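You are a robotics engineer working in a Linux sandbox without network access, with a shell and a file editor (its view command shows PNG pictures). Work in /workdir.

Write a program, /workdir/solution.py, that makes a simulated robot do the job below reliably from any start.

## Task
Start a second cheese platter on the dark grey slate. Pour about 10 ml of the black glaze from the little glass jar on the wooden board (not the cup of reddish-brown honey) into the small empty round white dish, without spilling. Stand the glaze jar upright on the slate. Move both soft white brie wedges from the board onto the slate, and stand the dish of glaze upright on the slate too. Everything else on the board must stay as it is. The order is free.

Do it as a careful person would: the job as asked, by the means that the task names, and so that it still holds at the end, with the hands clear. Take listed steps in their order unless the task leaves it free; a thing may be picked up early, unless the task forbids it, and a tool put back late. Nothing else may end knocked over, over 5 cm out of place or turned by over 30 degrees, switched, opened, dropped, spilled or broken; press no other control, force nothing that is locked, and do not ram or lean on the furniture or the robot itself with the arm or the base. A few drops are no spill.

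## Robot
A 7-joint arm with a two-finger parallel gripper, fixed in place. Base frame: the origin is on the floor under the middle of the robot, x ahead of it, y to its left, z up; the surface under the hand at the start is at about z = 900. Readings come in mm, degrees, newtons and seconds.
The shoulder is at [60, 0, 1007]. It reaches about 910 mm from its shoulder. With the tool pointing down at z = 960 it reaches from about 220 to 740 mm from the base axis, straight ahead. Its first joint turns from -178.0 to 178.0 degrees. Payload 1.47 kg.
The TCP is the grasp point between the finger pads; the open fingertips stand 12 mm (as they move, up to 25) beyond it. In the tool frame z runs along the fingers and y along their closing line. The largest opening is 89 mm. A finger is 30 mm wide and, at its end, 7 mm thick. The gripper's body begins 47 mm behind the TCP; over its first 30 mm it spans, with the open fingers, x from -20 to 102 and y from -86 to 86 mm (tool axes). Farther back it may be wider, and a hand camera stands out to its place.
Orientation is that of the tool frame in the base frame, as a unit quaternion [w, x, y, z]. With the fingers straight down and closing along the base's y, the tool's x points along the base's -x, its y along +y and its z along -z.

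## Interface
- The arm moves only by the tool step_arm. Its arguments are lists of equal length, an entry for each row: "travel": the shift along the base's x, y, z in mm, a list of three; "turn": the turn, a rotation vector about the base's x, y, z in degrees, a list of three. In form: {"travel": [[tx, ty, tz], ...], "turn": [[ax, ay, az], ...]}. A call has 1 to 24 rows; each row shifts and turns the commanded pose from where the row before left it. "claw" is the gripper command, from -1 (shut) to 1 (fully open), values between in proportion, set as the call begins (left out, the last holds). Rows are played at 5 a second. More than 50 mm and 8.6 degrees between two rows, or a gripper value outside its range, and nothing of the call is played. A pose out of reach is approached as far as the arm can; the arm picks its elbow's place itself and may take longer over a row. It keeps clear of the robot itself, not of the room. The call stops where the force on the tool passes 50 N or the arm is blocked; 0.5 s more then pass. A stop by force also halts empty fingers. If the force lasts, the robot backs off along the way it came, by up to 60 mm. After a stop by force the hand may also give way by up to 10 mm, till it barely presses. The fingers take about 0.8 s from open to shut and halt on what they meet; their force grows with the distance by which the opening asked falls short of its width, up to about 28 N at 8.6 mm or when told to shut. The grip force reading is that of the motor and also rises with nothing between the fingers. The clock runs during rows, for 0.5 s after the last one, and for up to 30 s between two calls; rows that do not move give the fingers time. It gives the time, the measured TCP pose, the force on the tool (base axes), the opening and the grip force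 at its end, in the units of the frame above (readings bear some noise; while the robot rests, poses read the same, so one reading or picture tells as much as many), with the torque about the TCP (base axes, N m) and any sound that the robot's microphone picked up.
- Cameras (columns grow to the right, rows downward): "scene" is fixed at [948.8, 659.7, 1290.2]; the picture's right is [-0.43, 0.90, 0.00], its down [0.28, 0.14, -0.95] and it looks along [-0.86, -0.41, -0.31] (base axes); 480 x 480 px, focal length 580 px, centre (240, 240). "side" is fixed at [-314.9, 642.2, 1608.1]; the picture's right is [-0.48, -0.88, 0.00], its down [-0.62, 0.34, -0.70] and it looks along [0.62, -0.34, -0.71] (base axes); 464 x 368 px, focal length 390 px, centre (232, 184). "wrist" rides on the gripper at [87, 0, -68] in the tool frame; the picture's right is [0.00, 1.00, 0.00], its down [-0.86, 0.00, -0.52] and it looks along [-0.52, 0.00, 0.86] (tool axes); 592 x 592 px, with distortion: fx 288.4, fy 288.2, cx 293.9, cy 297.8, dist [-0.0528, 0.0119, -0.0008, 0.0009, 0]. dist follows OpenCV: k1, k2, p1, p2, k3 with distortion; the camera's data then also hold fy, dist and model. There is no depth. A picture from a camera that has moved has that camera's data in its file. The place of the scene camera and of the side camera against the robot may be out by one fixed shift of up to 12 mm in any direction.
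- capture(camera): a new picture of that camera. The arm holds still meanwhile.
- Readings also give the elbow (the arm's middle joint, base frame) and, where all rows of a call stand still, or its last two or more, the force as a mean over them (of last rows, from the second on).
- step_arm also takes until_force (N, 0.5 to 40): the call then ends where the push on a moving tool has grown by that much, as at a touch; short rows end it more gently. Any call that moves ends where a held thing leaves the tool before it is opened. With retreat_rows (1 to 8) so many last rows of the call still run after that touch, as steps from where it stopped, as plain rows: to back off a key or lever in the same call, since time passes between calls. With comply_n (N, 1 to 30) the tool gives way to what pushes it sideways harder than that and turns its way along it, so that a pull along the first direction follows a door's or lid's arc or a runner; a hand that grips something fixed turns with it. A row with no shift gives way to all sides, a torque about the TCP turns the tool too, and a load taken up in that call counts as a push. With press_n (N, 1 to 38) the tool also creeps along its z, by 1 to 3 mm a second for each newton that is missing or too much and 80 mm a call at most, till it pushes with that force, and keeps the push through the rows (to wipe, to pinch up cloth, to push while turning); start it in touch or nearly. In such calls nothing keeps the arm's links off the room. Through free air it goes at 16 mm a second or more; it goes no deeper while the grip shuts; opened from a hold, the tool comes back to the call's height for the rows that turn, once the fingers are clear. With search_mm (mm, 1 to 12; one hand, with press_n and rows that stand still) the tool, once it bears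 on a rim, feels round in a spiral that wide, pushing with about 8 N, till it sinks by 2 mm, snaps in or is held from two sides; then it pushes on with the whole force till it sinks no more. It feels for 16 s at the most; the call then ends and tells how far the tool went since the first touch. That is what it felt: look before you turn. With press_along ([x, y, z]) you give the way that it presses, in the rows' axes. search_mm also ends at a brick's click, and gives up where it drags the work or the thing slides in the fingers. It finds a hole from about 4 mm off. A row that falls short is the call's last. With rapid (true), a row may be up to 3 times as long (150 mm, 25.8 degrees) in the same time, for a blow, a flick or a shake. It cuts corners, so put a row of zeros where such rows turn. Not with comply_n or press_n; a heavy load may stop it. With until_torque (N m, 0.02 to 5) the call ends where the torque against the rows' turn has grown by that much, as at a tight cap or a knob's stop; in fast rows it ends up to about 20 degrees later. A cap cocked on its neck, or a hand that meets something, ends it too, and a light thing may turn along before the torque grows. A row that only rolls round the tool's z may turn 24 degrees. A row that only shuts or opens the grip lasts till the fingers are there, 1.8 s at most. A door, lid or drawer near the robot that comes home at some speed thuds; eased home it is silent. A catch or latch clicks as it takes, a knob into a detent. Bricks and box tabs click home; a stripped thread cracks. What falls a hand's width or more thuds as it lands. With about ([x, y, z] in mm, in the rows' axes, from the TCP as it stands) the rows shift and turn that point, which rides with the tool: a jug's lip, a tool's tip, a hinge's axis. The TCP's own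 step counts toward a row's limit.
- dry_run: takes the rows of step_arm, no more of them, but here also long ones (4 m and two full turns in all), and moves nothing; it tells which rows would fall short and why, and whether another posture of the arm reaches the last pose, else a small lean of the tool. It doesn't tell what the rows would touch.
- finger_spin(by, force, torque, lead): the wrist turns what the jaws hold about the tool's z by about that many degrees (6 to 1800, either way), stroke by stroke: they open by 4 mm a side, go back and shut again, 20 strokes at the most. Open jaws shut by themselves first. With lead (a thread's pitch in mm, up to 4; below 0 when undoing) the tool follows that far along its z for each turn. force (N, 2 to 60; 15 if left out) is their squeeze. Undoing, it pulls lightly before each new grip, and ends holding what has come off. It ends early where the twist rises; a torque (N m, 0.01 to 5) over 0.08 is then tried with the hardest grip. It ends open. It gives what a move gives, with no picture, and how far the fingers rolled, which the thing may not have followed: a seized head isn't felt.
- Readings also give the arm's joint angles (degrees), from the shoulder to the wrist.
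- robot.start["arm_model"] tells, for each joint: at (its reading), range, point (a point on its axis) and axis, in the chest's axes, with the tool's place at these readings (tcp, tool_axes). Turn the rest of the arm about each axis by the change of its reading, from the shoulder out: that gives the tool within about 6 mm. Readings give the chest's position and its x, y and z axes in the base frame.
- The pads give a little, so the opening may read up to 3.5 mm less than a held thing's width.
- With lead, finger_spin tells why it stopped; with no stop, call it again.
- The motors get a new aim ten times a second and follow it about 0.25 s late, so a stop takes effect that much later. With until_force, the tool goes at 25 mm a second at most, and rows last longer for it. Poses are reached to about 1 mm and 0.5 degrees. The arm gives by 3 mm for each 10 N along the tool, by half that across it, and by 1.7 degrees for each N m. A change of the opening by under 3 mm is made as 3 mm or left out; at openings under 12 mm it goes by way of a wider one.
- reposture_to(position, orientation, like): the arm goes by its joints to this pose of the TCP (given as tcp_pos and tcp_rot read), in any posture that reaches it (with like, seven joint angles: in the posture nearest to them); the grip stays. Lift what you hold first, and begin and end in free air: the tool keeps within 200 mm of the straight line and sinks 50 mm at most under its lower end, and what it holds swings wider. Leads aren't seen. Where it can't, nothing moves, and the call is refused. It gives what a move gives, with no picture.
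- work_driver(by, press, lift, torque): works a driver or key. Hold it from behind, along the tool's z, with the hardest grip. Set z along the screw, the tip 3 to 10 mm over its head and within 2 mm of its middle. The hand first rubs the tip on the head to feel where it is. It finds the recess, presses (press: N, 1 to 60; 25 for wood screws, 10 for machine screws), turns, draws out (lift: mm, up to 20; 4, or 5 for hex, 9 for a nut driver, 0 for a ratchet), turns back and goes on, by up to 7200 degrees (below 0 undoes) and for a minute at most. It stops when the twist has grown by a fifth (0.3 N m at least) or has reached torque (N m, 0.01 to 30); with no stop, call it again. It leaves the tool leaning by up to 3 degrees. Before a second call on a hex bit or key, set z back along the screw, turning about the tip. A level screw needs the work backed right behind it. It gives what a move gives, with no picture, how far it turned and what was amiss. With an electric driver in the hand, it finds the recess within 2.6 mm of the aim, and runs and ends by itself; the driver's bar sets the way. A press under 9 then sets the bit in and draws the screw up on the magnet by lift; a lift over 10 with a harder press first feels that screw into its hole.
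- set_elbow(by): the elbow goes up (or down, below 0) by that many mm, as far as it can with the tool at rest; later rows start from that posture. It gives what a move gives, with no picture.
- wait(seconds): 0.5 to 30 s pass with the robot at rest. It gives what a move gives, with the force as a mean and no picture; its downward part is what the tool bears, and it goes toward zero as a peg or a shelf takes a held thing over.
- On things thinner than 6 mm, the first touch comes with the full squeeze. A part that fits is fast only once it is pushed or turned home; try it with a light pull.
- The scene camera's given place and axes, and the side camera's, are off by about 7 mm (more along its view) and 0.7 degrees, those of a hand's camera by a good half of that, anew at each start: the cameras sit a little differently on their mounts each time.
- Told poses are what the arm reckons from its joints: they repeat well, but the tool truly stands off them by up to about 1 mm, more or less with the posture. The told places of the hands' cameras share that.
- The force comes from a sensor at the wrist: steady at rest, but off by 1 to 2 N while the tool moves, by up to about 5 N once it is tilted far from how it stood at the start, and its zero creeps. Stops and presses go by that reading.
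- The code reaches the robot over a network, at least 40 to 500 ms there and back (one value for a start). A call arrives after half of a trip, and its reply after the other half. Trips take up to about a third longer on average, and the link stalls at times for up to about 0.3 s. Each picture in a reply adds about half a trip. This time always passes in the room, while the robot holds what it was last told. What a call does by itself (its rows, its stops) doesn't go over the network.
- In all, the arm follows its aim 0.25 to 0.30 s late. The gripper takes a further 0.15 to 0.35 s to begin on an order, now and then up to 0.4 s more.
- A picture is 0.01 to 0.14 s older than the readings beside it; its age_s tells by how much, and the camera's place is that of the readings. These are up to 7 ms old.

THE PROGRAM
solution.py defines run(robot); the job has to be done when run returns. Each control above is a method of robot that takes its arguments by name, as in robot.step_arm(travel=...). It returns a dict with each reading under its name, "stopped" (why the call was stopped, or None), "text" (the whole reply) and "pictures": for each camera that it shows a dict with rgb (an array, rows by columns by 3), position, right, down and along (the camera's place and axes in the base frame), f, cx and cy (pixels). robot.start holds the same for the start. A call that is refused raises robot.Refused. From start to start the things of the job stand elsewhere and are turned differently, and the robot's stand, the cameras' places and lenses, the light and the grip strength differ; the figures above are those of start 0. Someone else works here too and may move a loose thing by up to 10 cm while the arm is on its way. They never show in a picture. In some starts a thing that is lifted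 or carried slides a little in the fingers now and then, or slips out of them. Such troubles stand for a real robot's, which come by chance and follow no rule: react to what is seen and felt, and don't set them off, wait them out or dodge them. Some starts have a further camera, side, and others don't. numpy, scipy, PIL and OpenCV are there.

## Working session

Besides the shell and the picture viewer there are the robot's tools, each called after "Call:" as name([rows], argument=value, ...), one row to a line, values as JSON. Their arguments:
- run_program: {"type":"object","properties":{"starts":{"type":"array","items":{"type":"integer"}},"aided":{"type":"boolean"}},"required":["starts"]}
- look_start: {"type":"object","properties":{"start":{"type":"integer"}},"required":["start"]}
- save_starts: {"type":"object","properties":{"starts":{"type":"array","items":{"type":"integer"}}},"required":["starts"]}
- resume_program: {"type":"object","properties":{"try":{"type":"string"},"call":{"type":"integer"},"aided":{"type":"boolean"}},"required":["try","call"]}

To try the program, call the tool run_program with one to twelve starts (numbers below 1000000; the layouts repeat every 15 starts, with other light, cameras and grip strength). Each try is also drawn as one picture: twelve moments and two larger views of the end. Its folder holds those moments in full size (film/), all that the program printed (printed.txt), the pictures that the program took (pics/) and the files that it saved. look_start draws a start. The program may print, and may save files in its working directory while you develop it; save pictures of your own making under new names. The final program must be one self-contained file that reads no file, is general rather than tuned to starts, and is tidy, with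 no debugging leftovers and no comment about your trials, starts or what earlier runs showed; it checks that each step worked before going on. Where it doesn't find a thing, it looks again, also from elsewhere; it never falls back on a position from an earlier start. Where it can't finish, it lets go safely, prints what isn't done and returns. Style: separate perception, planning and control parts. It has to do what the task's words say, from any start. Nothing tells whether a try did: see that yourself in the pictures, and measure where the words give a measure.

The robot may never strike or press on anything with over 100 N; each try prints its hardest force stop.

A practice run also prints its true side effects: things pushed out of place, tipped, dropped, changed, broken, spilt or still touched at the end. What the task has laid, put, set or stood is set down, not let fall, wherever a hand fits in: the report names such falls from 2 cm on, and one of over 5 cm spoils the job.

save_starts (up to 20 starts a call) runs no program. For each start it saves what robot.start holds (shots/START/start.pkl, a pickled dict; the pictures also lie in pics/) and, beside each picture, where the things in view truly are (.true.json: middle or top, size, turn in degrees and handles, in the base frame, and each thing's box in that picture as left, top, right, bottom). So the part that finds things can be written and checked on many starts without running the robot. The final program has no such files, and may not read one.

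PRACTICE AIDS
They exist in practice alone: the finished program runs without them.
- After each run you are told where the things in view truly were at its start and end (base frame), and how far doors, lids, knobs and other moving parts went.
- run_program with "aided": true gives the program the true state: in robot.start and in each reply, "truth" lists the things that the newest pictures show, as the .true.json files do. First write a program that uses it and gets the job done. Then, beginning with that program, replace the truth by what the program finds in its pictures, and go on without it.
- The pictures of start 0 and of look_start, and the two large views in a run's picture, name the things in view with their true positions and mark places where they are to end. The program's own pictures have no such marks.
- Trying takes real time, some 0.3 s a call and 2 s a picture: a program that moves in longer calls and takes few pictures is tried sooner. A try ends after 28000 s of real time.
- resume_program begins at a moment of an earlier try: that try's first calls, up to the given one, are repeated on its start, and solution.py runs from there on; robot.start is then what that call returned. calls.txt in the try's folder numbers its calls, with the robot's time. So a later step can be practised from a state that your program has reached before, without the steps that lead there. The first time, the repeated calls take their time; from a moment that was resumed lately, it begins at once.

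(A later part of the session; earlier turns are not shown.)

```bash
cd /workdir && cat build.sh && wc -l src/* && cat src/00_head.py src/20_reach.py
```

```text
#!/bin/bash
# usage: build.sh [dev|dump]
cd /workdir; python - "$1" <<'P'
import glob,sys
s='\n\n\n'.join(open(f).read().strip('\n') for f in sorted(glob.glob('src/*.py')))+'\n'
if sys.argv[1] in('dev','dump'): s+=open('dev/hook.py').read().replace('__DUMP__',str(sys.argv[1]=='dump')).replace('__ACT__',__import__('os').environ.get('ACT','1'))
open('solution.py','w').write(s); compile(s,'solution.py','exec')
P
  135 src/00_head.py
  138 src/10_camera.py
  369 src/12_find.py
  274 src/20_reach.py
  162 src/30_arm.py
  361 src/40_task.py
 1439 total
"""Start a second cheese platter on the slate.

The empty dish goes onto the slate first, so that nothing brimming is carried. The glaze is
poured into it there, the jar is stood beside it and the two brie wedges follow.
Lengths are in mm, angles in degrees, forces in N, all in the robot's base frame.
"""
from collections.abc import Callable
from contextlib import suppress
from copy import copy
from dataclasses import dataclass, replace
from functools import cached_property
from itertools import chain, combinations, product, repeat

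import cv2
import numpy as np
from scipy import ndimage
from scipy.optimize import least_squares
from scipy.spatial import distance
from scipy.spatial.transform import Rotation

# ------------------------------------------------------------------ the things and the hand

COUNTER_Z = 900.0
BOARD_Z = COUNTER_Z + 16.0
SLATE_Z = COUNTER_Z + 9.0
FOOD_TOP_Z = BOARD_Z + 50.0
SLATE_HALF = np.array([150.0, 100.0])
DISH_RADIUS, DISH_HEIGHT = 42.5, 29.5
JAR_RADIUS, JAR_LIP_RADIUS, JAR_BORE_RADIUS, JAR_HEIGHT = 21.0, 17.0, 13.7, 39.0
GLAZE_LEVEL, POOL_LEVEL = 35.0, 10.0  # above the foot of the jar and of the dish
WEDGE_HEIGHT = 19.0

SHOULDER = np.array([60.0, 0.0, 1007.0])
UPPER_ARM, FOREARM, FOREARM_KINK = 298.0, 351.0, 12.8
FULL_OPENING = 89.0
FINGER_HALF_WIDTH = 15.0
UP = np.array([0.0, 0.0, 1.0])
TCP = np.zeros(3)


class Trouble(Exception):
    """A step did not work; the text says why."""


class OutOfReach(Trouble):
    """The arm fell short of a pose without meeting anything."""


# ------------------------------------------------------------------ geometry

def sin(angle):
    return np.sin(np.radians(angle))


def cos(angle):
    return np.cos(np.radians(angle))


def wrap(angle):
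    return (angle + 180.0) % 360.0 - 180.0


def toward(angle):
    """The level unit vector at this angle from the base's x."""
    return np.array([cos(angle), sin(angle), 0.0])


def angle_of(vector):
    return float(np.degrees(np.arctan2(vector[1], vector[0])))


def bearing(point):
    """The direction in which the shoulder sees a point."""
    return angle_of(point[:2] - SHOULDER[:2])


def apart(a, b):
    """The level distance between two points."""
    return float(np.hypot(a[0] - b[0], a[1] - b[1]))


def at_height(point, z):
    return np.array([point[0], point[1], z])


def turned(rotation_vector):
    return Rotation.from_rotvec(rotation_vector, degrees=True).as_matrix()


def turn_between(before, after):
    return Rotation.from_matrix(after @ before.T).as_rotvec(degrees=True)


def finger_length(opening):
    """How far the fingertips stand beyond the TCP; they swing on 55 mm links."""
    return np.sqrt(55.0 ** 2 - (35.5 - (FULL_OPENING - opening) / 2) ** 2) - 30.0


@dataclass(frozen=True)
class Pose:
    """A pose of the tool. The camera's side of the hand faces `heading`; from straight down,
    the fingers swing toward the heading by `lean` and then about it by `roll`."""
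    pos: np.ndarray
    heading: float
    lean: float
    roll: float = 0.0

    @cached_property
    def rot(self):
        ahead = toward(self.heading)
        across = np.cross(ahead, UP)
        down = np.column_stack([ahead, across, -UP])
        return turned(ahead * self.roll) @ turned(across * self.lean) @ down

    @property
    def swing(self):
        """How far the heading is turned from the arm's line."""
        return wrap(self.heading - bearing(self.pos))

    def point(self, local):
        return self.pos + np.asarray(local) @ self.rot.T

    def local(self, point):
        return (point - self.pos) @ self.rot

    def moved(self, shift):
        return replace(self, pos=self.pos + shift)


def pose_with(local, point, heading, lean, roll=0.0):
    """The pose in which the tool's point `local` lies at `point`."""
    pose = Pose(np.asarray(point, float), heading, lean, roll)
    return pose.moved(-pose.rot @ local)


# ------------------------------------------------------------------ planning

SWINGS = (0.0, -20.0, 20.0, -40.0, 40.0, -60.0, 60.0, -80.0, 80.0)
JAR_LEAN = 40.0
CARRY_CLEARANCE = 10.0
LEAST_BEND = 23.0


def wrist_of(pose):
    """Where the wrist is, from the shoulder."""
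    fingers = pose.rot[:, 2]
    wrist = pose.pos - 247.0 * fingers - SHOULDER
    forearm = toward(angle_of(wrist))
    offset = forearm - fingers * (forearm @ fingers)
    return wrist - 76.0 * offset / np.linalg.norm(offset)


def wrist_bend(pose):
    """The angle between the hand and the forearm, with the elbow up."""
    wrist = wrist_of(pose)
    stretch = np.linalg.norm(wrist)
    corner = np.arccos(min(1.0, (stretch ** 2 + FOREARM ** 2 - UPPER_ARM ** 2) / (2 * stretch * FOREARM)))
    slope = np.degrees(np.arcsin(wrist[2] / stretch) - corner) - FOREARM_KINK
    forearm = cos(slope) * toward(angle_of(wrist)) + sin(slope) * UP
    return np.degrees(np.arccos(min(1.0, forearm @ pose.rot[:, 2])))


def reach_margin(pose):
    """By how much the wrist stays inside the shell in which the arm moves easily."""
    wrist = wrist_of(pose)
    stretch = np.linalg.norm(wrist)
    outward = wrist @ toward(bearing(pose.pos))
    return min(630.0 - stretch, stretch - 270.0, outward - 110.0)


def strain(*poses):
    """A cost for poses that are hard to reach or that turn the hand far from the arm's line."""
    return max(2.0 * max(0.0, -reach_margin(pose)) + 0.08 * abs(pose.swing) for pose in poses)


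def unsteadiness(start, end):
    """A cost for a carry to `end` on which the hand comes into line with the forearm, where a small
    turn of the hand takes a wide swing of the joints and the tool strays from its path."""
    if start.swing * end.swing < 0:
        end = replace(end, heading=bearing(end.pos))
    return 3.0 * max(0.0, LEAST_BEND - wrist_bend(end))


def ranked(options):
    """The choices of (cost, choice) pairs, cheapest first."""
    return [choice for _, choice in sorted(options, key=lambda option: option[0])]


def above(pose, z):
    """The pose lifted to at least `z`, and drawn in or out as far as the arm's reach asks."""
    lifted = pose.moved(max(0.0, z - pose.pos[2]) * UP)
    line = toward(bearing(pose.pos))
    shift = min(range(-100, 101, 20), key=lambda shift: strain(lifted.moved(shift * line)) + 0.2 * abs(shift))
    return lifted.moved(shift * line)


def viewing_pose(camera, eye):
    """The pose with the hand camera at `eye` that looks down as straight as the arm's reach allows."""
    poses = [pose_with(camera, eye, bearing(eye) + swing, lean)
             for swing, lean in product(SWINGS, (10.0, 20.0, 30.0, 40.0))]
    return min(poses, key=lambda pose: strain(pose) + 0.25 * abs(pose.lean - 30.0))


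def overview_eye(direction, radius=420.0):
    return at_height(SHOULDER, COUNTER_Z + 430.0) + radius * toward(direction)


def calibration_poses(camera, board):
    """Views of the board from several sides and slants."""
    line = bearing(board)
    return [min((pose_with(camera, board - back * toward(line) + height * UP, line + swing, lean)
                 for back in range(least, 400, 20)), key=strain)
            for swing, lean, least, height in ((55.0, 20.0, 100, 275.0), (-55.0, 20.0, 100, 275.0),
                                               (0.0, 50.0, 170, 265.0), (0.0, 25.0, 60, 225.0))]


def search_eyes(near):
    """Places to look from for a thing that was last seen at `near`."""
    line = bearing(near)
    close = at_height(SHOULDER, COUNTER_Z + 300.0) + np.clip(apart(near, SHOULDER) - 40.0, 380.0, 620.0) * toward(line)
    return [close] + [overview_eye(line + swing, radius) for radius in (520.0, 400.0) for swing in (0.0, -25.0, 25.0)]


@dataclass(frozen=True)
class Grasp:
    """Where the hand takes a thing, its opening on the way there and the width it should find."""
    pose: Pose
    opening: float
    width: float

    @property
    def fingers(self):
        """Points on the lower part of both open fingers, in the tool's axes."""
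        inner, tip = self.opening / 2, finger_length(self.opening)
        return np.array([(x, side * y, z) for x in (-15.0, -5.0, 5.0, 15.0) for side in (-1, 1)
                         for y, z in ((inner, tip), (inner + 7.0, tip), (inner + 13.0, tip - 18.0))])


def fingertips_at(point, width, heading, lean, roll=0.0):
    return pose_with(np.array([0.0, 0.0, finger_length(width)]), point, heading, lean, roll)


def dish_grasps(dish):
    """Pinches of the dish's wall, with the fingers slanted like it."""
    for swing, side, lean in product(SWINGS, (-1, 1), (15.0, 25.0)):
        heading = bearing(dish.foot) + swing
        wall = dish.foot + side * 36.7 * toward(heading - 90.0) + 15.0 * UP
        yield 0.3 * (lean - 15.0), Grasp(fingertips_at(wall, 6.0, heading, lean, side * 17.0), 28.0, 6.0)


def jar_grasps(jar):
    """Holds from behind and above, which leave the mouth free for pouring."""
    for swing in range(-60, 61, 10):
        heading = bearing(jar.foot) + swing
        tips = jar.foot + 7.7 * toward(heading) + 12.5 * UP
        yield 0.0, Grasp(fingertips_at(tips, 2 * JAR_RADIUS, heading, JAR_LEAN), 2 * JAR_RADIUS + 16.0, 2 * JAR_RADIUS)


def wedge_grasps(wedge):
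    """One pad flat on a cut face and the other on the corner across from it."""
    tip = wedge.corners[0]
    for rear, other in (wedge.corners[1:], wedge.corners[:0:-1]):
        along = toward(angle_of(tip - rear))
        across = np.cross(UP, along)
        across *= np.sign((other - rear) @ across)
        forward, inward = (wedge.outline - rear) @ along, (wedge.outline - rear) @ across
        width = float(np.ptp(inward))
        corner = forward[inward > inward.max() - 0.5].mean()
        flat_from = forward[inward < inward.min() + 1.5].min()
        for shift, flip, lean in product((-6.0, -3.0, 0.0, 3.0, 6.0), (0.0, 180.0), (0.0, 15.0, 25.0)):
            heading = bearing(rear) + wrap(angle_of(along) + flip - bearing(rear))
            low = 2.5 + FINGER_HALF_WIDTH * sin(lean)
            middle = rear + (corner + shift) * along + (inward.min() + width / 2) * across
            tips = middle + low * UP + (WEDGE_HEIGHT - low) / 2 * np.tan(np.radians(lean)) * toward(heading)
            unbacked = max(0.0, 6.0 - corner + flat_from)
            cost = 0.6 * width + 0.3 * abs(shift - 3.0) + 0.1 * abs(lean - 15.0) + 2.0 * unbacked
            yield cost, Grasp(fingertips_at(tips, width, heading, lean), width + 13.0, width)


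def grasp_options(grasps, room):
    """(cost, grasp) pairs that count the room for the fingers and the arm's ease."""
    return [(cost + strain(grasp.pose) + 0.3 * unsteadiness(grasp.pose, grasp.pose)
             - 2.5 * min(room(grasp.pose.point(grasp.fingers)).min(), 8.0), grasp) for cost, grasp in grasps]


def grasp_effort(grasps, room):
    return min(cost for cost, _ in grasp_options(grasps, room))


@dataclass(frozen=True)
class Hold:
    """A thing in the hand, by where it stood when it was taken and how it has slid since."""
    thing: Thing
    grasp: Grasp
    slide: tuple = (0.0, 0.0, 0.0)

    def local(self, points):
        return self.grasp.pose.local(points + self.slide)

    def standing(self, spot, heading):
        """The pose in which the thing stands upright at `spot`."""
        return pose_with(self.local(self.thing.foot), spot, heading, self.grasp.pose.lean, self.grasp.pose.roll)

    def underside(self, pose, clearance):
        """Points that have to stay above the ground: under the gripper's links and body, and
        `clearance` under the thing and the shut fingers."""
        thing = self.thing_at(pose)
        rim = thing.outline[np.linspace(0, len(thing.outline), 40, endpoint=False).astype(int)]
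        fingers = pose.point(replace(self.grasp, opening=self.grasp.width).fingers)
        links = [(x, side * (self.grasp.width / 2 + 26.0), -22.0) for x in (-16.0, 0.0, 16.0) for side in (-1, 1)]
        body = [(x, y, -47.0) for x in (-20.0, 20.0, 60.0, 102.0) for y in np.linspace(-86.0, 86.0, 7)]
        lowest = np.vstack([rim, (rim[::4] + thing.foot) / 2, fingers])
        return np.vstack([lowest - clearance * UP, pose.point(links + body)])

    def thing_at(self, pose):
        thing = self.thing
        return Thing(pose.point(self.local(thing.foot)), pose.point(self.local(thing.outline)), thing.height)


def set_down_poses(hold, start, slate, placed):
    """Poses that stand the held thing well inside the slate and clear of what is on it, best first."""
    taken = np.vstack([thing.outline[::3, :2] for thing in placed] + [[np.inf, np.inf]])
    options = []
    for u, v, swing in product(range(-105, 106, 15), range(-60, 61, 15), SWINGS):
        spot = slate.point((u, v))
        pose = hold.standing(spot, bearing(spot) + swing)
        outline = hold.thing_at(pose).outline[::3]
        gap = distance.cdist(np.vstack([outline, pose.point(hold.grasp.fingers)])[:, :2], taken).min()
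        margin = slate.margin(outline).min()
        if gap > 8.0 and margin > 12.0 and not any(thing.covers(spot) for thing in placed):
            room = min(gap, 25.0) + min(margin, 25.0) + 0.04 * np.hypot(u, v)
            options.append((strain(pose) + unsteadiness(start, pose) - room, pose))
    return ranked(options)


def shift_to_level_ground(hold, pose, heights):
    """The shortest level shift that takes the held thing over bare ground away from any edge. It
    needs no lift, which a thing that has slid down in the fingers might not stand."""
    thing, underside = hold.thing_at(pose), hold.underside(pose, -4.0)
    around = thing.foot + (distance.cdist([thing.foot], thing.outline).max() + 20.0) * SPOKES
    on_counter = thing.foot[2] < COUNTER_Z + 4.0
    options = [(0.0 if on_counter else 200.0, np.zeros(3))]
    back = at_height(hold.thing.foot - thing.foot, 0.0)
    if np.linalg.norm(back) < 60.0 and thing.foot[2] > hold.thing.foot[2] - 4.0:
        options.append((np.linalg.norm(back), back))
    for shift in np.array(list(product(range(-120, 121, 10), range(-120, 121, 10), [0.0]))):
        under = heights(np.vstack([thing.outline, thing.foot]) + shift)
        ground = under.max()
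        if ground < BOARD_Z + 0.5 and min(under.min(), heights(around + shift).min()) > ground - 0.5:
            way = underside + np.linspace(0.0, 1.0, 25)[:, None, None] * shift
            free = np.all(way[..., 2] > heights(way), axis=1)
            if free[-1] and free[free.argmax():].all():
                options.append((np.linalg.norm(shift) + 2.0 * abs(thing.foot[2] - ground), shift))
    return ranked(options)[0]


def legs_of(route, length):
    """The route cut into equal legs of at most this length."""
    way = np.cumsum([0.0] + [np.linalg.norm(b.pos - a.pos) for a, b in zip(route, route[1:])])
    cuts = np.searchsorted(way, np.linspace(0.0, way[-1], int(way[-1] / length) + 2)[1:-1]).tolist()
    return [route[first:last] for first, last in zip([0] + cuts, cuts + [len(route)])]


def low_route(hold, start, end, heights):
    """The way from over `start` to over `end` on which the held thing stays lowest, so that it
    has least far to fall: a curve round what stands high, a little above all that it crosses."""
    a, b = hold.thing_at(start).foot, hold.thing_at(end).foot
    share = np.linspace(0.0, 1.0, 81)
    first, last = start.heading - bearing(a), end.heading - bearing(b)
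    swings = first + (last - first) * (3 * share ** 2 - 2 * share ** 3)
    unturned = hold.underside(hold.standing(np.zeros(3), 0.0), CARRY_CLEARANCE)
    bezier = np.column_stack([(1 - share) ** 3, 3 * share * (1 - share) ** 2, 3 * share ** 2 * (1 - share), share ** 3])
    handle = min(200.0, 0.7 * apart(a, b))
    handles = [np.zeros(3)] + [handle * toward(angle) for angle in range(0, 360, 30)]
    options = []
    for out, back in product(handles, handles):
        line = bezier @ [a, a + out, b + back, b]
        headings = swings + [bearing(spot) for spot in line]
        underside = unturned @ turned(np.outer(headings, UP)).transpose(0, 2, 1)
        length = np.cumsum(np.linalg.norm(np.diff(line[:, :2], axis=0, prepend=line[:1, :2]), axis=1))
        least = (heights(line[:, None] + underside) - underside[..., 2]).max(axis=1)
        ramps = least - np.maximum(np.abs(length[:, None] - length) - 6.0, 0.0)
        line[:, 2] = ramps.max(axis=1)
        reach = np.linalg.norm((line - SHOULDER)[:, :2], axis=1)
        awkward = max(0.0, min(300.0, reach[0], reach[-1]) - reach.min(), reach.max() - max(650.0, reach[0], reach[-1]))
        options.append((np.sum((line[1:, 2] - COUNTER_Z) * np.diff(length)) + 100.0 * awkward, zip(line, headings)))
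    return [hold.standing(spot, heading) for spot, heading in ranked(options)[0]]


def lip_of(hold):
    """The point of the held jar's lip over which it pours, in the tool's axes."""
    return hold.local(hold.thing.foot + JAR_HEIGHT * UP + JAR_LIP_RADIUS * toward(hold.grasp.pose.heading))


def pour_pose(hold, dish, heading, tilt):
    """The jar tipped by `tilt`, its lip over the dish's middle and its foot just above the rim."""
    height = DISH_HEIGHT + 12.0 + JAR_HEIGHT * cos(tilt) + 5.0 * sin(tilt)
    return pose_with(lip_of(hold), dish.foot + 4.0 * toward(heading) + height * UP, heading, JAR_LEAN - tilt)


def pour_path(hold, dish, heading):
    return [pour_pose(hold, dish, heading, tilt) for tilt in (0.0, 40.0, 80.0)]


def pour_headings(hold, start, dish):
    paths = [pour_path(hold, dish, bearing(dish.foot) + swing) for swing in SWINGS]
    return ranked((strain(*path) + unsteadiness(start, path[0]), path[0].heading) for path in paths)
```

```bash
cd /workdir && cat src/40_task.py
```

```text
class Eyes:
    """The hand camera."""

    def __init__(self, robot, arm):
        self.robot, self.arm = robot, arm
        pos, rot = arm.measured()
        self.mount = (np.array(robot.start["pictures"]["wrist"]["position"]) - pos) @ rot
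        self.error = np.zeros(6)

    def start_views(self):
        hand = (*self.arm.measured(), self.arm.opening)
        return [View(picture, hand if name == "wrist" else None)
                for name, picture in self.robot.start["pictures"].items()]

    def look(self):
        view = View(self.robot.capture(camera="wrist")["pictures"]["wrist"], (*self.arm.measured(), self.arm.opening))
        view.correct(self.error)
        return view

    def look_at(self, pose):
        """A picture from `pose`, or from as near to it as the arm gets, with the fingers out of the way."""
        with suppress(OutOfReach):
            self.arm.travel(pose)
        if self.arm.opening < FULL_OPENING - 5.0:
            self.arm.grip(FULL_OPENING)
        return self.look()

    def look_from(self, eye):
        return self.look_at(viewing_pose(self.mount, eye))

    def calibrate(self, views):
        self.error = mounting_error(views)


# ------------------------------------------------------------------ the job

@dataclass(frozen=True)
class Kind:
    """How a kind of thing is found and taken."""
    name: str
    find: Callable
    grasps: Callable
    soft: bool = False


DISH = Kind("dish", find_dishes, dish_grasps)
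JAR = Kind("glaze jar", find_jars, jar_grasps)
WEDGE = Kind("brie wedge", find_wedges, wedge_grasps, soft=True)


@dataclass(eq=False)
class Item:
    """One of the four things to be moved."""
    kind: Kind
    place: np.ndarray = None  # where it was last seen or let go
    tries: int = 0
    on_slate: Thing = None  # as it stands there, once that has been seen


ATTEMPTS = 6
LOOK_Z = BOARD_Z + 195.0
HOVER = 45.0
MOST_SLIDE = 6.0  # a jar that has slid farther in the fingers is put down and taken anew

FIRST_TILT, LAST_TILT = 18.0, 90.0
STEEPEST_VIEW = 66.0  # beyond this tilt the dish's wall hides the pool from the camera
GLAZE_ML, ML_PER_DEGREE = 10.0, 0.55
POOL_DEPTH = 3.7  # while it spreads over the dish's floor
POOL_FORMED, POOL_ENOUGH, POOL_AMPLE = 15.0, 25.5, 29.5  # its radii at about 3, 8 and 13 ml


class Platter:
    def __init__(self, robot):
        self.arm = Arm(robot)
        self.eyes = Eyes(robot, self.arm)
        self.items = self.dish, self.jar, *self.wedges = Item(DISH), Item(JAR), Item(WEDGE), Item(WEDGE)
        self.board = self.slate = None
        self.views = []  # the overviews, and last the newest view of the slate
        self.held = self.hold = self.gripped_view = self.heights = None
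        self.final_tilts = {}  # for each tilt reached, the one at which its pool promises enough
        self.poured = False

    # -- looking

    def survey(self):
        """Look over the counter, calibrate the hand camera and note where the things are."""
        guess = find_board(self.eyes.start_views())
        line = bearing(self.arm.measured()[0] if guess is None else guess)
        wide = []
        for radius, swings in ((420.0, (40.0, 0.0, -35.0)), (350.0, (-20.0, 20.0)),
                               (420.0, (75.0, -70.0)), (520.0, (-55.0, 0.0, 55.0))):
            wide += [self.eyes.look_from(overview_eye(line + swing, radius)) for swing in swings]
            board, self.slate = find_board(wide), find_slate(wide)
            if board is not None and self.slate is not None:
                break
        else:
            raise Trouble("the board and the slate were not both found")
        close = [self.eyes.look_at(pose) for pose in calibration_poses(self.eyes.mount, board)]
        self.eyes.calibrate(wide + close)
        self.board, self.slate = outline_board(wide, board), find_slate(wide) or self.slate
        self.views = wide + wide[-1:]
        for items, views, near, within in (([self.dish], wide, at_height(SHOULDER, COUNTER_Z), 850.0),
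                                           ([self.jar], close[::-1], board, 300.0),
                                           (self.wedges, close[::-1], board, 300.0)):
            places = self._easiest_first(items[0].kind, views, near, within, len(items))
            for item, place in zip(items, chain(places, repeat(places[0] if places else board))):
                item.place = place

    @staticmethod
    def _easiest_first(kind, views, near, within, count):
        """The places of up to `count` things of a kind, from the first view that shows most."""
        options = []
        for view in views:
            things = kind.find(view, near, within)[:count]
            if len(things) > len(options):
                options = [(grasp_effort(kind.grasps(thing), room_around(view, thing)), thing.foot) for thing in things]
            if len(options) == count:
                break
        return ranked(options)

    def inspect_slate(self):
        """Find the slate anew; gives a view of it."""
        centre = self.slate.centre
        for eye in [at_height(centre, SLATE_Z + 290.0) - 30.0 * toward(bearing(centre))] + search_eyes(centre):
            view = self.eyes.look_from(eye)
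            slate = find_slate([view])
            if slate is not None:
                self.slate, self.views[-1] = slate, view
                return view
        raise Trouble("the slate was not found")

    def neighbours(self, item):
        return [other.on_slate for other in self.items if other is not item and other.on_slate]

    def sightings(self, item, view, near, within):
        """What may be the item in this view, leaving out the other things that stand on the slate."""
        return [thing for thing in item.kind.find(view, near, within)
                if not any(other.covers(thing.foot) for other in self.neighbours(item))]

    def locate(self, item):
        """Find the item, wherever it has got to, and measure it from straight above."""
        for hint in chain([item.place], self._search(item)):
            for _ in range(3):
                view = self.eyes.look_from(at_height(hint, LOOK_Z))
                things = self.sightings(item, view, hint, 140.0)
                if not things:
                    break
                thing = min(things, key=lambda thing: apart(thing.foot, hint))
                hint = at_height(thing.foot, ground_at(thing.foot, self.board, self.slate))
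                if apart(hint, view.pos) < 15.0 and hint[2] == thing.foot[2]:
                    item.place = hint
                    return thing, view
        raise Trouble(f"the {item.kind.name} was not found")

    def _search(self, item):
        for eye in search_eyes(item.place):
            view = self.eyes.look_from(eye)
            things = [thing for ground in (BOARD_Z, COUNTER_Z)
                      for thing in self.sightings(item, view, at_height(eye, ground), 400.0)
                      if 200.0 < apart(thing.foot, SHOULDER) < 850.0]
            yield from ranked((apart(thing.foot, item.place), thing.foot) for thing in things)[:3]

    def take_stock(self):
        """See which of the things that were set down on the slate stand on it now."""
        before = self.slate
        view = self.inspect_slate()
        for item in self.items:
            if before.margin(item.place) > 0:
                item.place = self.slate.point(before.local(item.place))
                things = self.sightings(item, view, item.place, 20.0)
                item.on_slate = None
                with suppress(Trouble):
                    thing = things[0] if things else self.locate(item)[0]
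                    if self.slate.margin(thing.outline).min() > 3.0:
                        item.on_slate, item.place = thing, thing.foot

    # -- handling

    def pick(self, item):
        """Take the item and lift it off the ground."""
        arm, kind = self.arm, item.kind
        thing, view = self.locate(item)
        grasps = ranked(grasp_options(kind.grasps(thing), room_around(view, thing)))
        grasp = next((grasp for grasp in grasps[:30]
                      if arm.can_follow([grasp.pose.moved(2 * HOVER * UP), grasp.pose])), None)
        if grasp is None:
            raise Trouble(f"the {kind.name} is out of reach")
        self.heights = terrain(self.views + [view], self.board, self.slate, self.neighbours(item), thing)
        arm.travel(grasp.pose.moved(2 * HOVER * UP))
        arm.go(grasp.pose.moved(HOVER * UP))
        if not any(thing.shift_to(again) < 5.0 for again in kind.find(self.eyes.look(), thing.foot, 20.0)):
            raise Trouble(f"the {kind.name} is no longer where it was")
        arm.grip(grasp.opening)
        if arm.feel(grasp.pose, 4.0, 12.0) and arm.feel(grasp.pose, 5.0, 5.0):
            raise Trouble(f"something is in the way of the fingers at the {kind.name}")
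        self.held, self.hold, item.on_slate = item, Hold(thing, grasp), None
        if kind.soft:
            arm.pinch_gently(grasp.width)
        else:
            arm.grip(0.0)
        self.check_hold()
        self.gripped_view = self.eyes.look() if self.is_to_pour(item) else None
        self.carry([grasp.pose.moved(CARRY_CLEARANCE * UP)])

    def holding(self):
        return (self.hold is not None and self.arm.squeeze > 1.0
                and self.arm.opening > max(2.5, 0.6 * self.hold.grasp.width))

    def check_hold(self):
        if not self.holding():
            raise Trouble("the fingers have lost their hold")

    def check_seat(self):
        """See that the jar, which is to be poured from, has not slid in the fingers."""
        if self.gripped_view is not None and self.holding():
            slide = jar_slide(self.hold.thing, self.gripped_view, self.eyes.look())
            if np.linalg.norm(slide) > MOST_SLIDE:
                self.hold, self.gripped_view = replace(self.hold, slide=slide), None
                raise Trouble("the jar has slid in the fingers")

    def carry(self, route):
        """Take the held thing slowly along the route; a touch or a failing hold ends the way."""
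        for leg in legs_of(route, 65.0):
            try:
                self.arm.follow(leg, speed=30.0, spin=20.0, until_force=5.0)
            finally:
                self.check_seat()
            self.check_hold()

    def carry_over(self, pose):
        self.carry(low_route(self.hold, self.arm.pose, pose, self.heights))

    def set_down(self, pose):
        """Lower the held thing to `pose`, or till it is borne, let go and lift the hand clear."""
        arm = self.arm
        near = pose.moved(CARRY_CLEARANCE * UP)
        if arm.pose.pos[2] > near.pos[2] + 1.0 and arm.feel(near, 4.5, 20.0) and arm.feel(near, 5.0, 5.0):
            raise Trouble("something is in the way under the hand")
        for force in (3.0, 4.5):
            if not arm.feel(pose.moved(-1.5 * UP), force, 5.0) or arm.pose.pos[2] < pose.pos[2] + 2.5:
                break
        self.release()

    def release(self):
        foot = self.hold.thing_at(self.arm.pose).foot
        self.held.place = at_height(foot, ground_at(foot, self.board, self.slate))
        self.arm.grip(self.hold.grasp.opening)
        self.held = self.hold = self.gripped_view = None
        self.arm.go(self.arm.pose.moved(HOVER * UP), speed=60.0)

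    def stand_on_slate(self, item):
        poses = set_down_poses(self.hold, self.arm.pose, self.slate, self.neighbours(item))
        pose = next((pose for pose in poses[:30] if self.arm.can_follow([pose.moved(60.0 * UP), pose])), None)
        if pose is None:
            raise Trouble(f"there is no free place on the slate for the {item.kind.name}")
        self.carry_over(pose)
        self.set_down(pose)

    def let_go_safely(self):
        """Stand whatever is held on the nearest level ground, and lift the hand clear."""
        arm = self.arm
        with suppress(Trouble):
            if self.holding():
                shift = shift_to_level_ground(self.hold, arm.pose, self.heights)
                if np.linalg.norm(shift) > 10.0:
                    self.carry([arm.pose.moved(2.0 * UP), arm.pose.moved(2.0 * UP + shift)])
        with suppress(Trouble):
            for force in (3.0, 4.5):
                if self.holding():
                    arm.feel(replace(arm.pose, pos=at_height(arm.pose.pos, COUNTER_Z)), force, 6.0)
            if self.hold is not None:
                self.release()
            arm.rise()

    # -- pouring

    def pour(self, dish):
        """Tip the jar in small steps till the pool in the dish shows that enough has run."""
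        arm, hold = self.arm, self.hold
        heading = next((heading for heading in pour_headings(hold, arm.pose, dish)
                        if arm.can_follow(pour_path(hold, dish, heading))), None)
        if heading is None:
            raise Trouble("the dish is out of reach for pouring")

        def tip(tilt, spin=12.0):
            arm.go(pour_pose(hold, dish, heading, tilt), speed=60.0, spin=spin, about=lip_of(hold))

        self.carry_over(pour_pose(hold, dish, heading, 0.0))
        tip(0.0)
        self.gripped_view = None  # the jar looks different once its glaze has run
        tilt = FIRST_TILT
        try:
            while not self.poured:
                tip(tilt)
                arm.rest(3.5)
                self.check_hold()
                if tilt > STEEPEST_VIEW:
                    tip(STEEPEST_VIEW - 10.0)
                view = self.eyes.look()
                dish_now = follow_dish(view, dish)
                if dish_now is None:
                    raise Trouble("the dish is no longer under the jar")
                dish = dish_now
                tilt = self.next_tilt(tilt, pool_radius(view, dish))
        finally:
            if self.holding():
                for tilt, spin, drip in ((20.0, 25.0, 3.0), (0.0, 12.0, 2.0)):
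                    tip(tilt, spin)
                    arm.rest(drip)

    def next_tilt(self, tilt, pool):
        """Judge the amount by the spreading pool. Once it covers the dish's floor it hardly widens
        any more, so the rest is measured out by the jar's tilt."""
        if pool > POOL_FORMED and tilt > max(self.final_tilts, default=0.0):
            self.final_tilts[tilt] = tilt + (GLAZE_ML - np.pi * pool ** 2 * POOL_DEPTH / 1000.0) / ML_PER_DEGREE
        left = np.median(list(self.final_tilts.values()) or np.inf) - tilt
        self.poured = pool > POOL_AMPLE or (left < 0.5 and pool > POOL_ENOUGH) or left < -4.0
        if tilt >= LAST_TILT and not self.poured:
            raise Trouble("the jar gives no more glaze")
        step = 2.0 if pool > 1.0 or tilt > 32.0 else 4.0
        return tilt + float(np.clip(left, 0.8, step))

    # -- the steps

    def is_to_pour(self, item):
        return item is self.jar and not self.poured and self.dish.on_slate is not None

    def is_due(self, item):
        return item.tries < ATTEMPTS and (item.on_slate is None or self.is_to_pour(item))

    def bring(self, item):
        self.pick(item)
        if self.is_to_pour(item):
            self.pour(self.dish.on_slate)
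        self.stand_on_slate(item)

    def work(self):
        self.survey()
        while item := next(filter(self.is_due, self.items), None):
            item.tries += 1
            try:
                self.bring(item)
            except Trouble as trouble:
                print(f"Trying again: {trouble}.")
                self.let_go_safely()
            self.take_stock()

    def left_undone(self):
        return ([] if self.poured else ["the glaze is not poured"]) + [
            f"a {item.kind.name} is not on the slate" for item in self.items if item.on_slate is None]


def run(robot):
    platter = Platter(robot)
    try:
        platter.work()
    except (Trouble, robot.Refused) as trouble:
        print(f"Stopped: {trouble}.")
        platter.let_go_safely()
    undone = platter.left_undone()
    print(f"Not done: {'; '.join(undone)}." if undone else "The platter is started.")
```

```bash
cd /workdir && cat src/30_arm.py; cat dev/check.py; cat dev/joints.py
```

```text
# ------------------------------------------------------------------ control

class Arm:
    """Moves the tool along smooth paths and keeps the latest readings."""
    ROWS_PER_SECOND = 5
    ROWS_PER_CALL = 22
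    CLEAR_Z = BOARD_Z + 100.0  # the fingers pass over the food
    FREE_Z = BOARD_Z + 150.0  # also on a way that sags
    GENTLE_SQUEEZE = 4.7

    def __init__(self, robot):
        self.robot = robot
        self.reading = robot.start
        self.pose = None
        self._aim_at_reading()

    @property
    def opening(self):
        return self.reading["gripper_width"]

    @property
    def squeeze(self):
        return self.reading["grasp_force"]

    def measured(self):
        w, x, y, z = self.reading["tcp_rot"]
        return np.array(self.reading["tcp_pos"], float), Rotation.from_quat([x, y, z, w]).as_matrix()

    def _aim_at_reading(self):
        self.aim = self.measured()

    def _repose(self, pose):
        """Go by the joints to `pose`, with the elbow up and the wrist in the middle of its range;
        tells whether the arm found a way."""
        x, y, z, w = Rotation.from_matrix(pose.rot).as_quat().tolist()
        try:
            self.reading = self.robot.reposture_to(position=pose.pos.tolist(), orientation=[w, x, y, z],
                                                   like=[bearing(pose.pos), -20, 0, 115, 0, 60, 0])
        except self.robot.Refused:
            return False
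        self.pose = pose
        self._aim_at_reading()
        return True

    def rise(self, z=CLEAR_Z):
        if self.pose is not None and self.pose.pos[2] < z - 1.0:
            self.go(replace(self.pose, pos=at_height(self.pose.pos, z)))

    def travel(self, target):
        """Take the empty hand to `target`, over everything on the counter."""
        self.rise()
        if (self.pose is None or apart(self.pose.pos, target.pos) > 120.0
                or abs(self.pose.heading - target.heading) > 45.0):
            if self.pose is not None and self.pose.pos[2] < self.FREE_Z - 1.0:
                self.go(above(self.pose, self.FREE_Z))
            over = above(target, self.FREE_Z)
            midway = Pose(overview_eye(bearing(target.pos)) - 150.0 * UP, bearing(target.pos), 20.0)
            if not self._repose(over):
                if not self._repose(midway) and self.pose is None:
                    raise Trouble("the arm found no way from its first posture")
                self.go(over)
        self.go(target)

    def _rows(self, poses):
        pos, rot = self.aim
        travel, turn = [], []
        for pose in poses:
            travel.append((pose.pos - pos).tolist())
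            turn.append(turn_between(rot, pose.rot).tolist())
            pos, rot = pose.pos, pose.rot
        return {"travel": travel, "turn": turn}

    def _play(self, poses, **options):
        """Play a row for each pose; tells whether the call ran to its end."""
        self.reading = self.robot.step_arm(**self._rows(poses), **options)
        pos, rot = self.measured()
        self.pose = poses[-1]
        self.aim = self.pose.pos, self.pose.rot
        if self.reading["stopped"] is None and np.linalg.norm(pos - self.pose.pos) < 8.0:
            return True
        nearest = min(poses, key=lambda pose: np.linalg.norm(pose.pos - pos)
                      + 3.0 * np.linalg.norm(turn_between(rot, pose.rot)))
        self.pose = replace(nearest, pos=pos)
        self._aim_at_reading()
        return False

    def can_follow(self, poses):
        return "would fall short" not in self.robot.dry_run(**self._rows(poses))

    def go(self, target, speed=220.0, spin=38.0, about=TCP):
        self.follow([between(self.pose, target, share, about) for share in np.linspace(0, 1, 17)[1:]], speed, spin)

    def follow(self, path, speed, spin, **guard):
        """Ease along the poses of `path`, at no more than `speed` and `spin` a second."""
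        path = [self.pose] + path
        times = np.cumsum([0.0] + [max(np.linalg.norm(b.pos - a.pos) / speed,
                                       np.linalg.norm(turn_between(a.rot, b.rot)) / spin)
                                   for a, b in zip(path, path[1:])])
        if times[-1] < 0.002:
            return
        rows = int(np.ceil(times[-1] * self.ROWS_PER_SECOND * np.pi / 2))
        legs = -(-rows // self.ROWS_PER_CALL)
        rows = -(-rows // legs)
        eased = (1 - np.cos(np.pi * np.arange(1, rows + 1) / rows)) / 2
        for leg in range(legs):
            marks = np.interp((leg + eased) / legs * times[-1], times, np.arange(len(path)))
            poses = [between(path[int(mark)], path[int(np.ceil(mark))], mark % 1) for mark in marks]
            if not self._play(poses + poses[-1:], **guard):
                if self.reading["stopped"] is None:
                    raise OutOfReach("the arm does not reach that far")
                raise Trouble(f"the arm {self.reading['stopped']}")

    def feel(self, target, force, speed):
        """Creep straight to `target`; tells whether a touch of `force` ended the way early."""
        start = self.pose
        rows = max(1, int(np.ceil(np.linalg.norm(target.pos - start.pos) / speed * self.ROWS_PER_SECOND)))
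        poses = [between(start, target, row / rows) for row in range(1, rows + 1)]
        return not all(self._play(poses[first:first + self.ROWS_PER_CALL], until_force=force)
                       for first in range(0, rows, self.ROWS_PER_CALL))

    def grip(self, opening):
        """Set the opening, and wait till the fingers have settled."""
        claw = float(np.clip(2 * opening / FULL_OPENING - 1, -1, 1))
        self.reading = self.robot.step_arm(travel=[[0, 0, 0]] * 2, turn=[[0, 0, 0]] * 2, claw=claw)
        for _ in range(3):
            before = self.opening
            self.rest(0.6)
            if abs(self.opening - before) < 0.8:
                break

    def pinch_gently(self, width):
        """Shut on a soft thing step by step, till the squeeze holds it but leaves no dent."""
        least_change, newtons_per_mm = 3.2, 1.2
        opening = width + 1.0
        self.grip(opening)
        for _ in range(8):
            missing = self.GENTLE_SQUEEZE - self.squeeze
            if abs(missing) < 1.0:
                break
            opening -= min(missing / newtons_per_mm, least_change)
            if missing / newtons_per_mm < least_change:
                self.grip(opening + 2 * least_change)
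            self.grip(opening)

    def rest(self, seconds):
        self.reading = self.robot.wait(seconds=seconds)


def between(start, end, share, about=TCP):
    """The pose part way from `start` to `end`; the tool's point `about` swings round the shoulder."""
    def mix(a, b):
        return a + (b - a) * share

    a, b = start.point(about), end.point(about)
    point = mix(a, b)
    if apart(a, b) > 200.0:
        radius = mix(apart(a, SHOULDER), apart(b, SHOULDER))
        point = at_height(SHOULDER, point[2]) + radius * toward(mix(bearing(a), bearing(b)))
    return pose_with(about, point, mix(start.heading, end.heading),
                     mix(start.lean, end.lean), mix(start.roll, end.roll))


exec(open('/workdir/dev/lib.py').read())
import json
from PIL import Image
def view(f):
    p=json.load(open(f)); p['rgb']=np.array(Image.open(f[:-5]+'.png').convert('RGB')); return View(p)
ims=[]
for r in sys.argv[1:]:
    fs=sorted(glob.glob(r+'/pics/*wrist.json'))
    for f in fs[::-1]:
        v=view(f); s=find_slate([v])
        if s: break
    ds=find_dishes(v,s.centre,160.); js=find_jars(v,s.centre,160.); ws=find_wedges(v,s.centre,160.)
    pr=pool_radius(v,ds[0]) if ds else -1
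    print(r[5:],f[-14:-11],'pool r %.1f'%pr,'margins',[round(float(s.margin(t.outline).min())) for t in ds[:1]+js+ws])
    u,w=np.meshgrid(np.arange(-165,165,0.8),np.arange(115,-115,-0.8))
    pts=s.point(np.stack([u,w],-1))+12*UP
    im=bgr(v.colours(pts)[0],150); cv2.putText(im,r.split('start')[1]+' r=%.1f'%pr,(5,18),0,0.6,(0,255,255),2); ims.append(im)
while len(ims)%3: ims.append(ims[0]*0)
cv2.imwrite('tmp/a.png',np.vstack([np.hstack(ims[i:i+3]) for i in range(0,len(ims),3)]))
import re,sys,numpy as np
for r in sys.argv[1:]:
    prev=None; segs=[]; cur=[]
    for l in open(r+'/trace.txt'):
        q=re.search(r'^(\d+) (\w+) t=.* pos=(\[.*?\]) w=(\S+) .* j=(\[.*?\])',l)
        if not q: continue
        j=np.array(eval(q[5])); p=np.array(eval(q[3]))
        if q[2]=='step_arm' and 'uf=5.0' in l and prev is not None:
            cur.append((np.abs(j-prev[0]).max(),j[5],abs(j[2]),abs(j[0]),float(q[4]),np.linalg.norm(p-prev[1])))
        elif cur:
            if len(cur)>1: segs.append(np.array(cur))
            cur=[]
        prev=j,p
    print(r[5:],' | '.join(f"{'D' if s[0,4]<10 else 'J' if s[0,4]>38 else 'W'} dj{s[:,0].max():.0f} j6>{s[:,1].min():.0f} j3<{s[:,2].max():.0f} j1<{s[:,3].max():.0f}" for s in segs))
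```

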